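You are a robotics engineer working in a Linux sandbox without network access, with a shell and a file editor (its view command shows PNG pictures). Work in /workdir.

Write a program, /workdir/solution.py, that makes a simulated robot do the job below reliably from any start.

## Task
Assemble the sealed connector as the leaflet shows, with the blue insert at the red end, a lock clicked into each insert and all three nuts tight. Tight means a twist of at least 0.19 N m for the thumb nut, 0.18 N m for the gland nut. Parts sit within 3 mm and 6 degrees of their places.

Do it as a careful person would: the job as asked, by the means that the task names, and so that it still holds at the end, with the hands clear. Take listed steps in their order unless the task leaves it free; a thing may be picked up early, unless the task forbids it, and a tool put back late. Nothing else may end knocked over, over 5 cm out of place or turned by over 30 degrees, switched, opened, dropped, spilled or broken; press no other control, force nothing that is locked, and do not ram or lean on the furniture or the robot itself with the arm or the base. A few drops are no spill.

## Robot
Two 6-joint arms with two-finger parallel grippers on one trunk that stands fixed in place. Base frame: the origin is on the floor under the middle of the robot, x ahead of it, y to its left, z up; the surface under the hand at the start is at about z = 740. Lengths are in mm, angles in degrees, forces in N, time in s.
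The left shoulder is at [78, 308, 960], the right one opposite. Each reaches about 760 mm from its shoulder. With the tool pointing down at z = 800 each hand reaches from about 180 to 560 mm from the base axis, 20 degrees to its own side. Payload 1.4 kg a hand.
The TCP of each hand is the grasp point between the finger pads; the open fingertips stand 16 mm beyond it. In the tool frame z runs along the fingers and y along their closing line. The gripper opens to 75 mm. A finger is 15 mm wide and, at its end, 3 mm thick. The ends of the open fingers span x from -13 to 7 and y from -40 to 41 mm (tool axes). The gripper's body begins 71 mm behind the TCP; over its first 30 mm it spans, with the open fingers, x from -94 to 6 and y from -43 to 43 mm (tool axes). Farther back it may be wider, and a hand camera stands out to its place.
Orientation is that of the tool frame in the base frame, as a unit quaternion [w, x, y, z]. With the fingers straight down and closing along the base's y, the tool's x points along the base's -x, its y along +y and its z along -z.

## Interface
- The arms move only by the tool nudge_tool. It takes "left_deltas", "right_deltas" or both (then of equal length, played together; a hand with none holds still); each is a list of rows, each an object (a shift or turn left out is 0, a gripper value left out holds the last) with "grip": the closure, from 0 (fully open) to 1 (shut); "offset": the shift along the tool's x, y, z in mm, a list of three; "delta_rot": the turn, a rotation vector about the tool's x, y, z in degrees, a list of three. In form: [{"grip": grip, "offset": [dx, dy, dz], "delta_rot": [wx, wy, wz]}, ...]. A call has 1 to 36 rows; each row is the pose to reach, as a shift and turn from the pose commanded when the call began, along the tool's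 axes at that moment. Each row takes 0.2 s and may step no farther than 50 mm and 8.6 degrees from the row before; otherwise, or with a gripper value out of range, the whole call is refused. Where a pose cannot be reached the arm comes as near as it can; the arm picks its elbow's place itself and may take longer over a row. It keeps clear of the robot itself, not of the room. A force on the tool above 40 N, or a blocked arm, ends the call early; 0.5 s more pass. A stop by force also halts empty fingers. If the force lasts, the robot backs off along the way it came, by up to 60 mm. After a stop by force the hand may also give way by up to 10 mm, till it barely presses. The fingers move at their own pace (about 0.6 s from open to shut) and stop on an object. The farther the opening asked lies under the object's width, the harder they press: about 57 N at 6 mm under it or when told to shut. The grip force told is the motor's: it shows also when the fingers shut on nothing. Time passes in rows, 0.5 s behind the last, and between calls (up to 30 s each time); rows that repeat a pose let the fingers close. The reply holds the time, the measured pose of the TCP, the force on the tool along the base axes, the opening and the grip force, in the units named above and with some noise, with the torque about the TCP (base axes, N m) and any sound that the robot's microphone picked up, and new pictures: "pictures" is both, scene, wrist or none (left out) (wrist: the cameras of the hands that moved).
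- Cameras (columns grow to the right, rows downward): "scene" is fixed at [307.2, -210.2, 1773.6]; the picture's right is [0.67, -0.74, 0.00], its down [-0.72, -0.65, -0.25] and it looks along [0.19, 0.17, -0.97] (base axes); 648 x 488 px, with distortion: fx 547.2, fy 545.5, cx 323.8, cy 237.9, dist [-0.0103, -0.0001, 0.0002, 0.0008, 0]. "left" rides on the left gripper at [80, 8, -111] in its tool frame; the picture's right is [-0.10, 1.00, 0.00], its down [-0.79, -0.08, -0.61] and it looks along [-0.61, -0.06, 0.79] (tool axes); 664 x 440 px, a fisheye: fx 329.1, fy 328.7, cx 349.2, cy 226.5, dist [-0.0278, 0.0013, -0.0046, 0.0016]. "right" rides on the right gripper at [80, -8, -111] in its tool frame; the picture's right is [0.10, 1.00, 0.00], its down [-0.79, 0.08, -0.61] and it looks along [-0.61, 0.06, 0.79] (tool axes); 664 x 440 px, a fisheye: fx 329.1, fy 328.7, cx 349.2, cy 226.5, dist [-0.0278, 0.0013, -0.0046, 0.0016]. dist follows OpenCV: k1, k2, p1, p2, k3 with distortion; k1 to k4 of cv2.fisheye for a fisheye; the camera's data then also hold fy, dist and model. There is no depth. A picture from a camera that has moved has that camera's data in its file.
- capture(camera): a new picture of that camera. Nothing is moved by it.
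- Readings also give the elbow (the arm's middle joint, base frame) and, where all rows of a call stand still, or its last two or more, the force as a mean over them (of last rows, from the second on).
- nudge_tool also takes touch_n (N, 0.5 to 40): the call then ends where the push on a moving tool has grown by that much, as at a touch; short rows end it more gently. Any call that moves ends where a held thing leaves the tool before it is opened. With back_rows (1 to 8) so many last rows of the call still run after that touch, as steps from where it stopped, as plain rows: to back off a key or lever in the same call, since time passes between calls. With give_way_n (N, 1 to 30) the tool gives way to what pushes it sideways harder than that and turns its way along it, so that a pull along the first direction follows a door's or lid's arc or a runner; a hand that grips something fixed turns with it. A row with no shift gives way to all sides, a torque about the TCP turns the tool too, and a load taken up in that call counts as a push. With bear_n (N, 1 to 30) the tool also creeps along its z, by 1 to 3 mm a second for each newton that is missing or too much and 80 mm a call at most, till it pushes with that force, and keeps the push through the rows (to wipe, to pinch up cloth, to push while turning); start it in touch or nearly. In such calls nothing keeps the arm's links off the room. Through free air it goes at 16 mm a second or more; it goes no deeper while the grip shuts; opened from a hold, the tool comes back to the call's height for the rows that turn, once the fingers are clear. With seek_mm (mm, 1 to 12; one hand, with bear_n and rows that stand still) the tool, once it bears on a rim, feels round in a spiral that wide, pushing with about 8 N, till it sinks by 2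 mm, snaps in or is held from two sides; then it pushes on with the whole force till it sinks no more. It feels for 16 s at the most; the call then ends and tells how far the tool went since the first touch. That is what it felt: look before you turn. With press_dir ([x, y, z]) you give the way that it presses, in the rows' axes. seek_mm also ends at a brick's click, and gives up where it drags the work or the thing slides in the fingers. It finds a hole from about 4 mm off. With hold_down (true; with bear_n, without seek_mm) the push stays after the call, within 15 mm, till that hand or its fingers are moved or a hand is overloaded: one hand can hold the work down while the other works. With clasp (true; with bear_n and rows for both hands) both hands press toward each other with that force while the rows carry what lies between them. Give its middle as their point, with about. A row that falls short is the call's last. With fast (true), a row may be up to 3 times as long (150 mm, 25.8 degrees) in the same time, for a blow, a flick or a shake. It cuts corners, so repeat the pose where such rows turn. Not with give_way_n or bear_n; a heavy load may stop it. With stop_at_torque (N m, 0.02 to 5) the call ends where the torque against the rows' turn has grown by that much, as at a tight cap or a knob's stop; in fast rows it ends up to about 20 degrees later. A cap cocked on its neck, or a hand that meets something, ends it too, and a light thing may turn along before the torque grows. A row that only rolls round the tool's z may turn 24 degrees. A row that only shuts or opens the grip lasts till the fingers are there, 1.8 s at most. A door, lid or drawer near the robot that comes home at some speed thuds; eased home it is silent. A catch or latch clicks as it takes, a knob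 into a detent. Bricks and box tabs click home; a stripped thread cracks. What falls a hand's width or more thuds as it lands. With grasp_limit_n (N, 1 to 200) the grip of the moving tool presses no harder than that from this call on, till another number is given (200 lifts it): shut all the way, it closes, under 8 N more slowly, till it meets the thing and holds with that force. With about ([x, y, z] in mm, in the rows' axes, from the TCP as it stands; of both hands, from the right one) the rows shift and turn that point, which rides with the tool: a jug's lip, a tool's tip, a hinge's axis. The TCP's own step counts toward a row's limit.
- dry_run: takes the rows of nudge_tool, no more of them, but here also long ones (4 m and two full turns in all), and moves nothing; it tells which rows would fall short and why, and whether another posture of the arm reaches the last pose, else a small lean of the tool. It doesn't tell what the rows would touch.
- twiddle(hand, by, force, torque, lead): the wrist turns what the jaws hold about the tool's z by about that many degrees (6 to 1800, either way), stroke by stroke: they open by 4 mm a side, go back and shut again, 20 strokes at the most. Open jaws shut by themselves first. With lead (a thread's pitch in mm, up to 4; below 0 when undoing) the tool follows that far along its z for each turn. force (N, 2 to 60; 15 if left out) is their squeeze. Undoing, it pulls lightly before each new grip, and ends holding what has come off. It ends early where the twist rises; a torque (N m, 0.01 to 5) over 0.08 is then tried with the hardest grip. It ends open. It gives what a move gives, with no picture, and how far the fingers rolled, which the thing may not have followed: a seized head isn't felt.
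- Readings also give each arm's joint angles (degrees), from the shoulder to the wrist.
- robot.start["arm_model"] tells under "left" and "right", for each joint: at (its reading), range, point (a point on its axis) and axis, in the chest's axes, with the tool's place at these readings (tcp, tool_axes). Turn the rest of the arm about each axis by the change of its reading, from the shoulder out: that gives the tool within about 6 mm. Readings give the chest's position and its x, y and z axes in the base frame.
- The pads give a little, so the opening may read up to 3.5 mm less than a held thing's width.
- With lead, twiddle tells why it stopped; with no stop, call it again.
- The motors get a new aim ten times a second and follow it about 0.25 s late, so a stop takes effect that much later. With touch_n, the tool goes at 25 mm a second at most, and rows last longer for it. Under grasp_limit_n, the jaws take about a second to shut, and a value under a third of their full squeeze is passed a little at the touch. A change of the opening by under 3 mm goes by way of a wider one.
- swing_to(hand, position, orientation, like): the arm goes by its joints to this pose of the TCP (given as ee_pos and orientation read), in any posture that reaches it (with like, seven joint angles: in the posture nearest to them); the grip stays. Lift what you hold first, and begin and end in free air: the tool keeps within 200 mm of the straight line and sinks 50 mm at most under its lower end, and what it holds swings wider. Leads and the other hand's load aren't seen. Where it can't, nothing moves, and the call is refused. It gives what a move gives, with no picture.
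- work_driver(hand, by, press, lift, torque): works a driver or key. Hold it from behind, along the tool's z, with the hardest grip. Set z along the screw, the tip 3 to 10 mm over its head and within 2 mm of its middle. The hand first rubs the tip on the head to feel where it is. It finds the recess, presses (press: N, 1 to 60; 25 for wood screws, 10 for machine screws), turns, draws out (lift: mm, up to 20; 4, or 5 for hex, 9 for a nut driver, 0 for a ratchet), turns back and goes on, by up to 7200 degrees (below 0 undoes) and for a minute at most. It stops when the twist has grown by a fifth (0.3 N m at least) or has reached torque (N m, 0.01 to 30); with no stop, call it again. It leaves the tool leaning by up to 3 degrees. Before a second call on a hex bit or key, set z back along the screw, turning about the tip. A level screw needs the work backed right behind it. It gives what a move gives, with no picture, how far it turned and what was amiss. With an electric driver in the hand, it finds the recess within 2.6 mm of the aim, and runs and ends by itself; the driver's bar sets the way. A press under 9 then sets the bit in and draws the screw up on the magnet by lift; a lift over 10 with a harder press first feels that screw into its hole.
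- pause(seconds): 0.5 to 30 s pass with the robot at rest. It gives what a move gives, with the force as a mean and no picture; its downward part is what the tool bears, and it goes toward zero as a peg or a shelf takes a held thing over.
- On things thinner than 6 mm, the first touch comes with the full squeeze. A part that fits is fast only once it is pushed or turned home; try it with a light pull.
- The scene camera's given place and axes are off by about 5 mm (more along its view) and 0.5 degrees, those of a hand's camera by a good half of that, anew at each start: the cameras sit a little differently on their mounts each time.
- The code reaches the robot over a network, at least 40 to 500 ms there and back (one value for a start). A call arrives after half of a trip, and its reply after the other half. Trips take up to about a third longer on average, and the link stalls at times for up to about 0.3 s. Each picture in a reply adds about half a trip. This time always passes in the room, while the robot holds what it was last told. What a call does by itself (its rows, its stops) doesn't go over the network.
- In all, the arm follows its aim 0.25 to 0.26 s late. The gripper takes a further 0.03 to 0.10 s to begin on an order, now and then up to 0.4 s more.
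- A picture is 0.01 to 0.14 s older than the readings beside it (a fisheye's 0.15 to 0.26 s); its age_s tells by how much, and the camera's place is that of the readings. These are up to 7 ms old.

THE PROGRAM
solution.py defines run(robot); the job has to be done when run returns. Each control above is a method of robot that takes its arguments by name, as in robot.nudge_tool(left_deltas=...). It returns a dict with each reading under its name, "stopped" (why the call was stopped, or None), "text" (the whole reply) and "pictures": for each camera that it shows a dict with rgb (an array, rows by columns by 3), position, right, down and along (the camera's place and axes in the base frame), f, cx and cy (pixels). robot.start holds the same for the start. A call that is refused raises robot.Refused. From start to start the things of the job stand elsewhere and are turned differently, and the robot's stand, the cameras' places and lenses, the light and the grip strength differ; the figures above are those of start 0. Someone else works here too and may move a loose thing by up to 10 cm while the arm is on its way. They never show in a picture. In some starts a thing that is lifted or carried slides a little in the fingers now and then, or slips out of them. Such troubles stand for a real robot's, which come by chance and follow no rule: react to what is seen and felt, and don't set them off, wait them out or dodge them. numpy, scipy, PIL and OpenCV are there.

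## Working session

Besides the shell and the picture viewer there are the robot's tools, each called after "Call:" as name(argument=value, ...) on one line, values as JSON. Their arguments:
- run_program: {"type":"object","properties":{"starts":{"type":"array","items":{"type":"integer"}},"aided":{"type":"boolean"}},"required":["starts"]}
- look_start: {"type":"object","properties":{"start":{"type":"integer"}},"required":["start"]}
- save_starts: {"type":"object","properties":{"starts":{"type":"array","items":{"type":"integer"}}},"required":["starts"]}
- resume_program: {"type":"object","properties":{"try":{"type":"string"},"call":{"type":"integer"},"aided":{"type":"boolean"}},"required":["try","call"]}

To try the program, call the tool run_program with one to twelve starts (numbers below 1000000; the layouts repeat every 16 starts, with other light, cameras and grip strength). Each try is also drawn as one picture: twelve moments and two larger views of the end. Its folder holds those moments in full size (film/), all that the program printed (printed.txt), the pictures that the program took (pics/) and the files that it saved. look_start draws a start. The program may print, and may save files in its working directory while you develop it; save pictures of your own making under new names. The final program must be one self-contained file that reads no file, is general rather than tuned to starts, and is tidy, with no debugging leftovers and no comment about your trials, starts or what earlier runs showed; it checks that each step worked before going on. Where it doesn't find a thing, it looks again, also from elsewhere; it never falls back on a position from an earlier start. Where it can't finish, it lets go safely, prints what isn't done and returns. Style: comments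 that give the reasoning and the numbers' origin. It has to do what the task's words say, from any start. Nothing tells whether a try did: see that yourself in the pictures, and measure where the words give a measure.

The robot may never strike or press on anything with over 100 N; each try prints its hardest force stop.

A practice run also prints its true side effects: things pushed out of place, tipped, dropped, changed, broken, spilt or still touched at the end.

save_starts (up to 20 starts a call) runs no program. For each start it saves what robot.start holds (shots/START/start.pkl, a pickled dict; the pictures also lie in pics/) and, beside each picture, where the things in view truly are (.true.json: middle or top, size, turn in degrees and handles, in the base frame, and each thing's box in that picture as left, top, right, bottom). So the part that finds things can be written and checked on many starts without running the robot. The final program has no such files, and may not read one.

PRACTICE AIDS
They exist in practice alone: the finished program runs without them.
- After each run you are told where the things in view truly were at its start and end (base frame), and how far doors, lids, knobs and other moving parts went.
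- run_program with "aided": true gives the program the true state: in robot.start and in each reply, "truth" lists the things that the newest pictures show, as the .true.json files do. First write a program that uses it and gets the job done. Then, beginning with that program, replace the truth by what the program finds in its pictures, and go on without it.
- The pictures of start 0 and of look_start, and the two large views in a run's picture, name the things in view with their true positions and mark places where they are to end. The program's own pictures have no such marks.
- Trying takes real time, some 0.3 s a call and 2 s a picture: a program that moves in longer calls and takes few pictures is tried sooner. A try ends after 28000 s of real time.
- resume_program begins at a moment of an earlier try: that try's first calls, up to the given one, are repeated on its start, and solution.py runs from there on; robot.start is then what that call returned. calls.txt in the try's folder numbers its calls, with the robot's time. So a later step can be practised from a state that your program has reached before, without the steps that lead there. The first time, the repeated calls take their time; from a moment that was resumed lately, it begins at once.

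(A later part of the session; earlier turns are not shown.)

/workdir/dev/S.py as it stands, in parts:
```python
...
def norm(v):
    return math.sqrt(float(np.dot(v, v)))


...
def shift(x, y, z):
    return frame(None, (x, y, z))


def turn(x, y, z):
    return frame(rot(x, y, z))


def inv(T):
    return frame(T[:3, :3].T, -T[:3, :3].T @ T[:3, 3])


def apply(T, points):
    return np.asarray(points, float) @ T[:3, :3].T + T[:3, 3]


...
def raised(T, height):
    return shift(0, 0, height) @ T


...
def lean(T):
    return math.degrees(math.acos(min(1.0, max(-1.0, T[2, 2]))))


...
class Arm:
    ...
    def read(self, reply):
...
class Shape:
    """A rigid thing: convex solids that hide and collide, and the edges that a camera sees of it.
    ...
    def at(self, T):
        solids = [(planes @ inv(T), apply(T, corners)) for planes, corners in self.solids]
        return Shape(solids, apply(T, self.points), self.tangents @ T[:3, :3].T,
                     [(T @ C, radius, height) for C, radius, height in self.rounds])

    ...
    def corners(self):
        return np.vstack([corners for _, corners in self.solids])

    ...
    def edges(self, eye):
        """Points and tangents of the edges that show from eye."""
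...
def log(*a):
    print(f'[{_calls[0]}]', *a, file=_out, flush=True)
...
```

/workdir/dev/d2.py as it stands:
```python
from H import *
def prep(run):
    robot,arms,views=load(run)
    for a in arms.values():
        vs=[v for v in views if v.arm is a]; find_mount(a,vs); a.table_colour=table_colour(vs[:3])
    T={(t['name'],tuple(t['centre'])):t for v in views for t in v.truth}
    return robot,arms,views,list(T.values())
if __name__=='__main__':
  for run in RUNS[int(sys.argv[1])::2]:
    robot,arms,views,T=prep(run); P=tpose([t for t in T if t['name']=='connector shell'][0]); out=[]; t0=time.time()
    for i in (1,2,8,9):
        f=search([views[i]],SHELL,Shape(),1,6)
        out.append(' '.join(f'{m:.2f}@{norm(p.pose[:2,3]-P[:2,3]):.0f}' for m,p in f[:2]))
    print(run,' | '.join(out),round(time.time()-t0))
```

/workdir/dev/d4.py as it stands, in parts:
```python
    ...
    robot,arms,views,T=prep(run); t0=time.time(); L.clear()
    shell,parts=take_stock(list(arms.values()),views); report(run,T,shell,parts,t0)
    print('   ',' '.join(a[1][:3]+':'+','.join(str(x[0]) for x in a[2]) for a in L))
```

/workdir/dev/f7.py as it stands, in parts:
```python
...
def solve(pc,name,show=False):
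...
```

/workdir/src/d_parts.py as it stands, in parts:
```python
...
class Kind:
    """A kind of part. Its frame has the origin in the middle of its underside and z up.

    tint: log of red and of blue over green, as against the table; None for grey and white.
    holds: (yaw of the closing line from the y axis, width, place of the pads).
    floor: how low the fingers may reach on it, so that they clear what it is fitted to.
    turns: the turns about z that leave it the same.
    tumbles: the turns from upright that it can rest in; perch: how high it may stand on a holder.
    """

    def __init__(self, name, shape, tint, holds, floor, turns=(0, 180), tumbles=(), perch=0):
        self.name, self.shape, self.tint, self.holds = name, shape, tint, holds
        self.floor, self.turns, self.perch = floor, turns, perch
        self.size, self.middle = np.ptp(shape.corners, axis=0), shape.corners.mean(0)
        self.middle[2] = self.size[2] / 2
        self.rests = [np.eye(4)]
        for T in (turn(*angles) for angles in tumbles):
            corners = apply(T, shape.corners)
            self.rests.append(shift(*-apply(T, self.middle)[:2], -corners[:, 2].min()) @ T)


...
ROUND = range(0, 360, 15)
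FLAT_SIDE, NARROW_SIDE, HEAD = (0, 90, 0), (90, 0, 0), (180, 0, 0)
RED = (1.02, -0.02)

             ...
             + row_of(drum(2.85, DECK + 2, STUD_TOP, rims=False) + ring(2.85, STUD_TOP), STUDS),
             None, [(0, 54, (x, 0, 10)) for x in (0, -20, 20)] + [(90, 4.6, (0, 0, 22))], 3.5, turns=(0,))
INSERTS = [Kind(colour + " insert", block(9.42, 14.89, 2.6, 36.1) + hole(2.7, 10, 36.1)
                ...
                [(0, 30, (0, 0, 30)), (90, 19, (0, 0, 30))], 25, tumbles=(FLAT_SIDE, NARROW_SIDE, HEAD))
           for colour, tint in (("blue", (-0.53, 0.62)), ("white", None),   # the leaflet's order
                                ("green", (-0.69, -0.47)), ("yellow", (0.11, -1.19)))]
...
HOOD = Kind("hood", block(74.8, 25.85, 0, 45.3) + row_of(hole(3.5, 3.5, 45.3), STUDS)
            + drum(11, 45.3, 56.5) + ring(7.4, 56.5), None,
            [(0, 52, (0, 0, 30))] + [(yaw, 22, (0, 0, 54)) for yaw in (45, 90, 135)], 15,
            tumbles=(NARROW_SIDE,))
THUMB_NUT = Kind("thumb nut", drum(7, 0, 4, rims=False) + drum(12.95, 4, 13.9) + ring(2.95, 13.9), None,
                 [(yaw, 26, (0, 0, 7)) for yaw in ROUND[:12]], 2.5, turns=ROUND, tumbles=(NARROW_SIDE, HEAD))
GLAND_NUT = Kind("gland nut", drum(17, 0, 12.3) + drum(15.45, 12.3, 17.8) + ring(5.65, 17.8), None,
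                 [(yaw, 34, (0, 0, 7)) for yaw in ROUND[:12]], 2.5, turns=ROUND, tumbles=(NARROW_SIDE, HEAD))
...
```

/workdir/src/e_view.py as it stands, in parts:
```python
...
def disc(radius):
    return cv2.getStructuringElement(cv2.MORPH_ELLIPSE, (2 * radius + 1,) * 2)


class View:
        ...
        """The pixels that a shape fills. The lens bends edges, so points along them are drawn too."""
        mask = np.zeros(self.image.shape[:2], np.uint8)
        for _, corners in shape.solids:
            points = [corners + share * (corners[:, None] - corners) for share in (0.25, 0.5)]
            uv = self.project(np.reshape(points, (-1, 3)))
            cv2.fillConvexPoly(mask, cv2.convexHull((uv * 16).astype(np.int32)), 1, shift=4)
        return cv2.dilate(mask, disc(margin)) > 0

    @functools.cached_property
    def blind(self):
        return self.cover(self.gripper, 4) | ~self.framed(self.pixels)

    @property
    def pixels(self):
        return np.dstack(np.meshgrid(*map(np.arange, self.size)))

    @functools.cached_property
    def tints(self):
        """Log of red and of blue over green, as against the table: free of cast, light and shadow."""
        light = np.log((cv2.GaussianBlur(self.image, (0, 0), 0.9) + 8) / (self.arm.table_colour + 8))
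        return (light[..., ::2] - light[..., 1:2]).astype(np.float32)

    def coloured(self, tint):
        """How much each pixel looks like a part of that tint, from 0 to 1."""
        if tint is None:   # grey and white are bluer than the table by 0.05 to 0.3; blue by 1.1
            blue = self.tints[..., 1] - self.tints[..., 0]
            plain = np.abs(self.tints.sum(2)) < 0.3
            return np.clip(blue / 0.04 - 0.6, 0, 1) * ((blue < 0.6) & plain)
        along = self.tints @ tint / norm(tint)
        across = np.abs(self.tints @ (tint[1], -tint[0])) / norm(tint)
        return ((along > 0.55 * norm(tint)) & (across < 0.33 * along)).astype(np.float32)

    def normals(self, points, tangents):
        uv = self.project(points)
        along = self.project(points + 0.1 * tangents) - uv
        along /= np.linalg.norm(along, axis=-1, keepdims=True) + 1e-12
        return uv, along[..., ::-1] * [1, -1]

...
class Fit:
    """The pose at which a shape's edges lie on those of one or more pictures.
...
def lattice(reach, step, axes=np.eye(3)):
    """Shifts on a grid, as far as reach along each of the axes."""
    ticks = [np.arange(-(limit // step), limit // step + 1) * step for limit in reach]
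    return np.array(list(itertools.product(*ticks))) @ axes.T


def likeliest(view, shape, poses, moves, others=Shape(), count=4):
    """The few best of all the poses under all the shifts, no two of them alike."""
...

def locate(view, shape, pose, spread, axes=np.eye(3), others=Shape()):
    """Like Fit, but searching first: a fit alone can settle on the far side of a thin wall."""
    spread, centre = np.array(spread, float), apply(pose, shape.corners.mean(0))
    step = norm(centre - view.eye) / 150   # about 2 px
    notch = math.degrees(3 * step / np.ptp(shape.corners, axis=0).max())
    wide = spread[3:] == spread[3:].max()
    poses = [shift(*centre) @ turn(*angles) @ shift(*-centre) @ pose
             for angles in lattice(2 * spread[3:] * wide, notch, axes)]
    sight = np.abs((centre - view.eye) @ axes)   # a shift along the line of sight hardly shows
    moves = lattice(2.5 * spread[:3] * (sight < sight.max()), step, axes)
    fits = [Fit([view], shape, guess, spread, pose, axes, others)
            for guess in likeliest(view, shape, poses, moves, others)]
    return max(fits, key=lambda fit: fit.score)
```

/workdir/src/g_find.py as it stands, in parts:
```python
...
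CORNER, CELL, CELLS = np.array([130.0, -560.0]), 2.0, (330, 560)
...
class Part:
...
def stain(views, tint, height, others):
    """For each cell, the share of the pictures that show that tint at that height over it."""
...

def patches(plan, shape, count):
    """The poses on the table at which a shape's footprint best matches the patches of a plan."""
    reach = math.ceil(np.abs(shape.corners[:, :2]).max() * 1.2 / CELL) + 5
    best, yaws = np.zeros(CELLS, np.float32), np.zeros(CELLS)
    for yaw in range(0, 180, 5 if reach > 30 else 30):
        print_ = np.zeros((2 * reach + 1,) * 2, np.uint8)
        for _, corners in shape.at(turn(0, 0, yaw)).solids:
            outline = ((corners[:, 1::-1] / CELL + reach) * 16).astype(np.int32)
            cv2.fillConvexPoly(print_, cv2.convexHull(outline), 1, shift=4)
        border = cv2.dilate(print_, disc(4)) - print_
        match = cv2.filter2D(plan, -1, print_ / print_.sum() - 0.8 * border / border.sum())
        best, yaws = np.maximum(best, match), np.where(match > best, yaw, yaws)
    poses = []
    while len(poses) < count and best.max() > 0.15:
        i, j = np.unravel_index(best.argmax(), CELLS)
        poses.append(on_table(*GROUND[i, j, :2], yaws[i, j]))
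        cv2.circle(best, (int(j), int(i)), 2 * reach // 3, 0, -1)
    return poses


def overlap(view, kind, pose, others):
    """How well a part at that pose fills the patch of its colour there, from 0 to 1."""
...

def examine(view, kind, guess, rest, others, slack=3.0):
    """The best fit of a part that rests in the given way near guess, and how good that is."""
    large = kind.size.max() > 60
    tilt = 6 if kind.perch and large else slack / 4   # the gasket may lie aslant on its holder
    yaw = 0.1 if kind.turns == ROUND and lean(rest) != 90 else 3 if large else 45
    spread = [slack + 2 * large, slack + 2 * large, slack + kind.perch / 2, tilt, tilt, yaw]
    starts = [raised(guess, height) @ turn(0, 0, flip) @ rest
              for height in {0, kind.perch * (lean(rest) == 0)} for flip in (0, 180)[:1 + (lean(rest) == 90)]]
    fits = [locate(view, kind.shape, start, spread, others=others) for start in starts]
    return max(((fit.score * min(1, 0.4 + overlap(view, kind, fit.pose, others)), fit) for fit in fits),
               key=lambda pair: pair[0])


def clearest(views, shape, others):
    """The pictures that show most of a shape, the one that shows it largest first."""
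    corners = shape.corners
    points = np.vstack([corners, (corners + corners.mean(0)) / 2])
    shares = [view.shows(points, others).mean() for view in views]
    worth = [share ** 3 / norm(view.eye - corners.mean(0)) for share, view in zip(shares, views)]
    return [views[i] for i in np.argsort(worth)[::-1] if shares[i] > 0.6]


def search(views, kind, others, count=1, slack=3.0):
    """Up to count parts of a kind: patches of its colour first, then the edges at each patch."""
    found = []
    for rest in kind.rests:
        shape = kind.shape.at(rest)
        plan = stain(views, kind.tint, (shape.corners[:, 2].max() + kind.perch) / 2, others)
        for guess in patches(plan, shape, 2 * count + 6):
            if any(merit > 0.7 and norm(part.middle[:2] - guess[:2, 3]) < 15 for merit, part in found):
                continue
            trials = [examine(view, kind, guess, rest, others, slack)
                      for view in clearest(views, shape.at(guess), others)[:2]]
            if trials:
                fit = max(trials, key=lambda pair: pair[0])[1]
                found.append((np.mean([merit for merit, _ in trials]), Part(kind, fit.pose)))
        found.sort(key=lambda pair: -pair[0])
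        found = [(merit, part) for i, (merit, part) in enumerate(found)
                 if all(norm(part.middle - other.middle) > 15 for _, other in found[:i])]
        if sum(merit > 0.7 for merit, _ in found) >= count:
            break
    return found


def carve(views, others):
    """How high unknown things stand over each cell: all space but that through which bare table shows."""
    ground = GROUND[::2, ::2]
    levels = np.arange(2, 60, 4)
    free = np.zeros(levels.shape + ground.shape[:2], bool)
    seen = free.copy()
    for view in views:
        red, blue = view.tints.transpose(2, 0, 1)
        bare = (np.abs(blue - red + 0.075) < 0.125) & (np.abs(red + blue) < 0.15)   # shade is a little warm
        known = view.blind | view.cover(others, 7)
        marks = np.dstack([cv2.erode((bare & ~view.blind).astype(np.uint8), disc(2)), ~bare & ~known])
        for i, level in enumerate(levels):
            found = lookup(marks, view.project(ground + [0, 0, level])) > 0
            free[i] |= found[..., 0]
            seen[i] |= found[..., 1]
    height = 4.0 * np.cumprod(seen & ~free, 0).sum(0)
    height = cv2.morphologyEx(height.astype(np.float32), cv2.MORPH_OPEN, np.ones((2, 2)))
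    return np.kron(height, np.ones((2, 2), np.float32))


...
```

View /tmp/a.png

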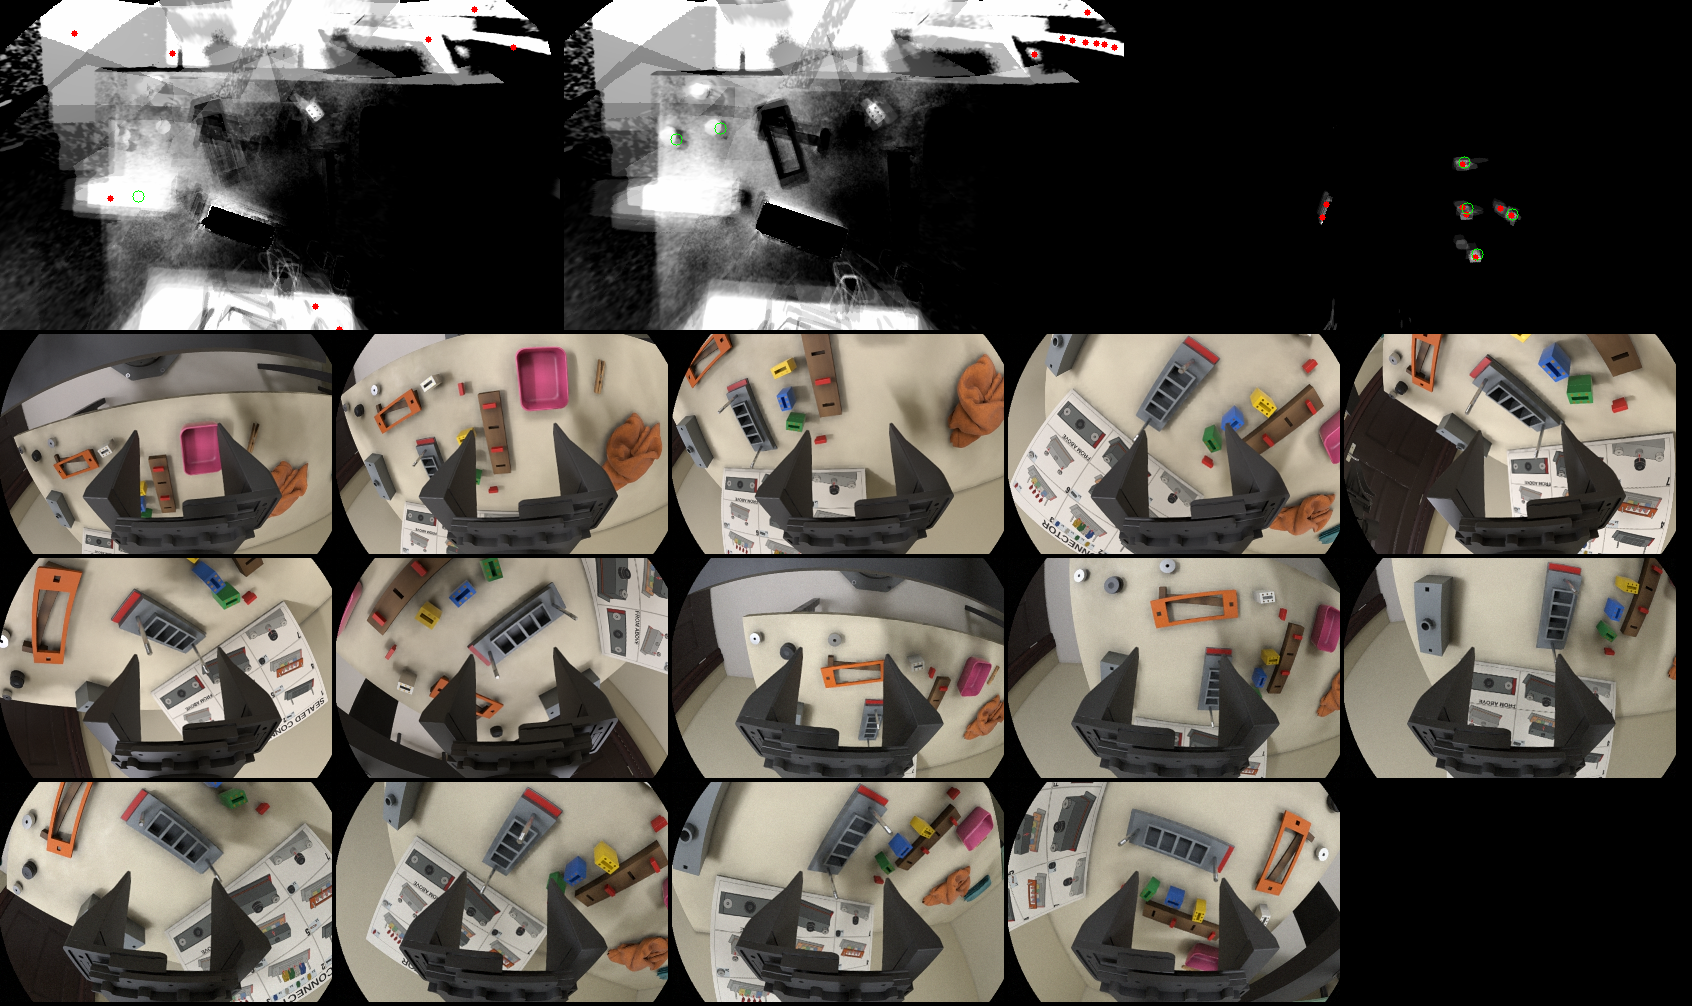

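```bash
cd /workdir; python3 - <<'E'
s=open('src/e_view.py').read()
old=s[s.index('    @functools.cached_property\n    def tints'):s.index('    def normals(')]
new='''    @functools.cached_property
    def tints(self):
        """Log of red and of blue over green, as against the table near by: free of cast and shade."""
        light = np.log((cv2.GaussianBlur(self.image, (0, 0), 0.9) + 8) / (self.arm.table_colour + 8))
        tints = (light[..., ::2] - light[..., 1:2]).astype(np.float32)
        for centre, limit in ((0, 0.06), (1, 0.03)):
            table = (np.abs(cv2.blur(tints, (5, 5)) @ [-1, 1]) < limit)[..., None].astype(np.float32)
            tints -= cv2.blur(tints * table, (121, 121)) / (cv2.blur(table, (121, 121))[..., None] + 0.02)
        return tints

    def coloured(self, tint):
        """How much each pixel looks like a thing of that tint, from 0 to 1."""
        blue, plain = self.tints @ [-1, 1], np.abs(self.tints.sum(2)) < 0.3
        if tint is GREY:   # grey and white are bluer than the table by 0.05 to 0.3, blue is by 1.1
            return (np.clip(blue / 0.04 - 0.6, 0, 1) * (plain & (blue < 0.6))).astype(np.float32)
        if tint is BARE:   # shade next to red or brown things is warmer by up to 0.2
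            return (plain & (blue > -0.2) & (blue < 0.045)).astype(np.float32)
        along = self.tints @ tint / norm(tint)
        across = np.abs(self.tints @ (tint[1], -tint[0])) / norm(tint)
        return ((along > 0.55 * norm(tint)) & (across < 0.33 * along)).astype(np.float32)

'''
s=s.replace(old,new.replace("for centre, limit in ((0, 0.06), (1, 0.03)):","for limit in (0.06, 0.03):"))
old=s[s.index('def locate('):]
new='''def locate(view, shape, prior, spread, axes=np.eye(3), others=Shape()):
    """Like Fit, but searching first: a fit alone can settle on the far side of a thin wall.

    The search leaves range and tilt to the fit, so a poor result is searched from once more.
    """
    spread, pose, best = np.array(spread, float), prior, None
    for _ in range(3):
        centre = apply(pose, shape.corners.mean(0))
        step = norm(centre - view.eye) / 150   # about 2 px
        notch = math.degrees(3 * step / np.ptp(shape.corners, axis=0).max())
        wide = spread[3:] == spread[3:].max()
        poses = [shift(*centre) @ turn(*angles) @ shift(*-centre) @ pose
                 for angles in lattice(2 * spread[3:] * wide, notch, axes)]
        sight = np.abs((centre - view.eye) @ axes)   # a shift along the line of sight hardly shows
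        moves = lattice(2.5 * spread[:3] * (sight < sight.max()), step, axes)
        fit = max((Fit([view], shape, guess, spread, prior, axes, others)
                   for guess in likeliest(view, shape, poses, moves, others)), key=lambda fit: fit.score)
        if best and fit.score < best.score + 0.03:
            return max(best, fit, key=lambda fit: fit.score)
        best, pose = fit, fit.pose
        if not 0.33 < fit.score < 0.78:
            break
    return best
'''
s=s.replace(old,new)
open('src/e_view.py','w').write(s)

s=open('src/d_parts.py').read()
s=s.replace('RED = (1.02, -0.02)','RED, GREY, BARE = (1.02, -0.02), "grey or white", "bare table"').replace("; None for grey and white.",", or GREY.")
s=s.replace("None, [(0, 54","GREY, [(0, 54").replace('("white", None)','("white", GREY)').replace("56.5), None,","56.5), GREY,").replace("13.9), None,","13.9), GREY,").replace("17.8), None,","17.8), GREY,")
s=s.replace("turns=ROUND, tumbles=(NARROW_SIDE, HEAD))","turns=ROUND, tumbles=(HEAD,))")
open('src/d_parts.py','w').write(s)

s=open('src/g_find.py').read()
s=s.replace('''def patches(plan, shape, count):''','''def table_top(views):
    """The cells of the table: the hull round the largest stretch of its colour."""
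    bare = cv2.erode((stain(views, BARE, 0, Shape()) > 0.5).astype(np.uint8), disc(3))
    outlines = cv2.findContours(bare, cv2.RETR_EXTERNAL, cv2.CHAIN_APPROX_SIMPLE)[0]
    top = np.zeros(CELLS, np.uint8)
    for outline in sorted(outlines, key=cv2.contourArea)[-1:]:
        cv2.fillConvexPoly(top, cv2.convexHull(outline), 1)
    return top


def patches(plan, shape, count):''')
old=s[s.index('def examine('):s.index('def clearest(')]
new='''def examine(view, kind, guess, others, doubt=3.0, turned=False):
    """The best fit of a part near guess, and its merit. turned: the guess at its heading is poor."""
    large, upright = kind.size.max() > 60, lean(guess) < 45
    tilt = 6 if kind.perch and large else doubt / 4   # the gasket may lie aslant on its holder
    yaw = 0.1 if kind.turns == ROUND else 45 if turned and not large else 3 + 2 * turned
    slide = doubt * (1 + 1.5 * (large and turned))
    spread = [slide, slide, doubt + kind.perch / 2 * turned, tilt, tilt, yaw]
    middle = shift(*apply(guess, kind.middle))
    starts = [middle @ turn(0, 0, flip) @ inv(middle) @ guess for flip in (0, 180)[:1 + (turned and not upright)]]
    fits = [locate(view, kind.shape, start, spread, others=others) for start in starts]
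    return max(((fit.score * min(1, 0.4 + overlap(view, kind, fit.pose, others)), fit.pose) for fit in fits),
               key=lambda pair: pair[0])


def triangulate(kind, trials):
    """One pose from several (merit, pose, view): each is good to 1.5 mm across its ray, 8 along it."""
    trials = sorted(trials, key=lambda trial: -trial[0])
    pose, weights, pull = trials[0][1], np.zeros((3, 3)), np.zeros(3)
    for merit, other, view in trials:
        middle = apply(other, kind.middle)
        ray = (middle - view.eye) / norm(middle - view.eye)
        if merit > trials[0][0] - 0.25 and norm(middle - apply(pose, kind.middle)) < 15:
            weight = np.eye(3) / 1.5 ** 2 - np.outer(ray, ray) * (1 / 1.5 ** 2 - 1 / 8 ** 2)
            weights, pull = weights + weight, pull + weight @ middle
    return shift(*np.linalg.solve(weights, pull) - apply(pose, kind.middle)) @ pose


'''
s=s.replace(old,new)
old=s[s.index('def search('):s.index('def carve(')]
new='''def search(views, kind, others, count=1, doubt=3.0):
    """(merit, part) for each likely part of a kind, best first: patches of its colour, then their edges."""
    found, top = [], table_top(views)
    for rest in kind.rests:
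        rest = raised(rest, kind.perch / 2 * (lean(rest) == 0))
        shape = kind.shape.at(rest)
        plan = stain(views, kind.tint, 0.6 * shape.corners[:, 2].max(), others)
        for guess in patches(plan, top, shape, count + 4):
            if any(merit > 0.75 and norm(part.middle[:2] - guess[:2, 3]) < 20 for merit, part in found):
                continue
            trials = [(*examine(view, kind, guess @ rest, others, doubt, turned=True), view)
                      for view in clearest(views, shape.at(guess), others)[:3]]
            if trials:
                merit = np.mean(sorted(trial[0] for trial in trials)[-2:]) - 0.05 * (lean(rest) > 0)
                found.append((merit, Part(kind, triangulate(kind, trials))))
            if sum(merit > 0.8 for merit, _ in apart(found)) >= count:
                return apart(found)
        if sum(merit > 0.7 for merit, _ in apart(found)) >= count:
            break
    return apart(found)


def apart(found):
    """Of finds that share a place, the best."""
    kept = []
    for merit, part in sorted(found, key=lambda pair: -pair[0]):
        if all(norm(part.middle - other.middle) > 18 for _, other in kept):
            kept.append((merit, part))
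    return kept


'''
s=s.replace(old,new)
s=s.replace("def patches(plan, shape, count):","def patches(plan, top, shape, count):").replace("        match = cv2.filter2D(","        match = top * cv2.filter2D(")
s=s.replace('''        red, blue = view.tints.transpose(2, 0, 1)
        bare = (np.abs(blue - red + 0.075) < 0.125) & (np.abs(red + blue) < 0.15)   # shade is a little warm
''','''        bare = view.coloured(BARE) > 0
''').replace("slack=6","doubt=6").replace("print_","tread")
open('src/g_find.py','w').write(s)
E
cd dev; export OMP_NUM_THREADS=1 OPENBLAS_NUM_THREADS=1; sed -i "s/shell,parts=take_stock(list(arms.values()),views); report/print(' '.join(f'{m:.2f}' for m,p,v in glimpses(views))) if os.environ.get('G') else 0; shell,parts=take_stock(list(arms.values()),views); report/" d4.py;  G=1 python3 d4.py 005_start0 005_start2 > /tmp/o0 & sleep 2; G=1 python3 d4.py 005_start4 005_start13; wait; cat /tmp/o0
```

```text
0.15 0.89 0.85 0.92 0.86 0.91 0.88 0.12 0.87 0.78 0.92 0.90 0.93 0.83
005_start4 13 med [2.  0.2 0.2 0. ] bad [('lock', 15.0, 26.0, 49.0, 90.0)] miss [('insert lock', [523.0, 243.0, 744.0])] 56
    hoo:0.95 blu:0.96 whi:0.92,0.55 gre:0.9 yel:0.94 gla:0.69,0.44 gas:0.84 thu:0.91,0.89 loc:0.88,0.75,0.73,0.56,0.47
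0.14 0.86 0.95 0.92 0.94 0.90 0.86 0.12 0.81 0.54 0.92 0.91 0.51 0.81
005_start13 12 med [8.  0.1 0.3 0.1] bad [('shell', 8.0, 0.0, 1.0, 0.0), ('hood', 13.0, 12.0, 2.0, 4.0), ('blue insert', 9.0, 0.0, 0.0, 0.0), ('green insert', 8.0, 0.0, 0.0, 0.0), ('yellow insert', 8.0, 0.0, 0.0, 0.0), ('gland nut', 9.0, 0.0, 0.0, 0.0), ('gasket', 9.0, 1.0, 0.0, 0.0), ('thumb nut', 9.0, 0.0, 0.0, 0.0), ('thumb nut', 9.0, 0.0, 0.0, 0.0), ('lock', 7.0, 0.0, 1.0, 0.0), ('lock', 7.0, 0.0, 1.0, 0.0), ('lock', 7.0, 0.0, 0.0, 0.0), ('lock', 7.0, 0.0, 1.0, 0.0)] miss [('white contact insert', [325.0, 163.0, 758.0])] 50
    hoo:0.94 blu:0.96 whi:0.52,0.38 gre:0.93 yel:0.89 gla:0.84 gas:0.92 thu:0.91,0.87 loc:0.88,0.86,0.85,0.77,0.41
0.22 0.38 0.90 0.17 0.52 0.22 0.89 0.13 0.89 0.86 0.91 0.88 0.85 0.87
005_start0 13 med [7.6 0.1 0.2 0. ] bad [('shell', 8.0, 0.0, 0.0, 0.0), ('hood', 8.0, 1.0, 1.0, 0.0), ('blue insert', 7.0, 0.0, 0.0, 0.0), ('white insert', 7.0, 0.0, 0.0, 0.0), ('green insert', 7.0, 0.0, 0.0, 0.0), ('yellow insert', 7.0, 0.0, 0.0, 0.0), ('gland nut', 9.0, 0.0, 0.0, 0.0), ('gasket', 8.0, 1.0, 0.0, 0.0), ('thumb nut', 8.0, 0.0, 0.0, 0.0), ('thumb nut', 8.0, 0.0, 0.0, 0.0), ('lock', 7.0, 0.0, 2.0, 0.0), ('lock', 8.0, 1.0, 1.0, 0.0), ('lock', 9.0, 2.0, 1.0, 1.0), ('lock', 7.0, 0.0, 0.0, 0.0)] miss [] 46
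    hoo:0.91,0.16 blu:0.93 whi:0.94 gre:0.93 yel:0.96 gla:0.73,0.39 gas:0.95 thu:0.94,0.88 loc:0.83,0.79,0.79,0.78,0.63
0.17 0.37 0.87 0.93 0.30 0.84 0.83 0.15 0.80 0.38 0.89 0.88 0.88
005_start2 9 med [8.  0.3 0.3 0.2] bad [('shell', 9.0, 0.0, 0.0, 0.0), ('hood', 11.0, 6.0, 1.0, 90.0), ('blue insert', 7.0, 0.0, 0.0, 0.0), ('green insert', 8.0, 0.0, 0.0, 0.0), ('yellow insert', 8.0, 0.0, 0.0, 0.0), ('gasket', 9.0, 1.0, 0.0, 0.0), ('lock', 8.0, 1.0, 1.0, 0.0), ('lock', 8.0, 0.0, 0.0, 0.0), ('lock', 8.0, 0.0, 2.0, 0.0), ('lock', 7.0, 1.0, 0.0, 0.0)] miss [('white contact insert', [326.0, 2.0, 758.0]), ('thumb nut', [293.0, -170.0, 747.0]), ('thumb nut', [292.0, -343.0, 747.0]), ('gland nut', [323.0, -269.0, 749.0])] 54
    hoo:0.62,0.33 blu:0.9 whi:0.54,0.4 gre:0.86 yel:0.97 gla:0.29,0.28 gas:0.93 thu:0.36,0.33,0.3 loc:0.87,0.87,0.85,0.79
```

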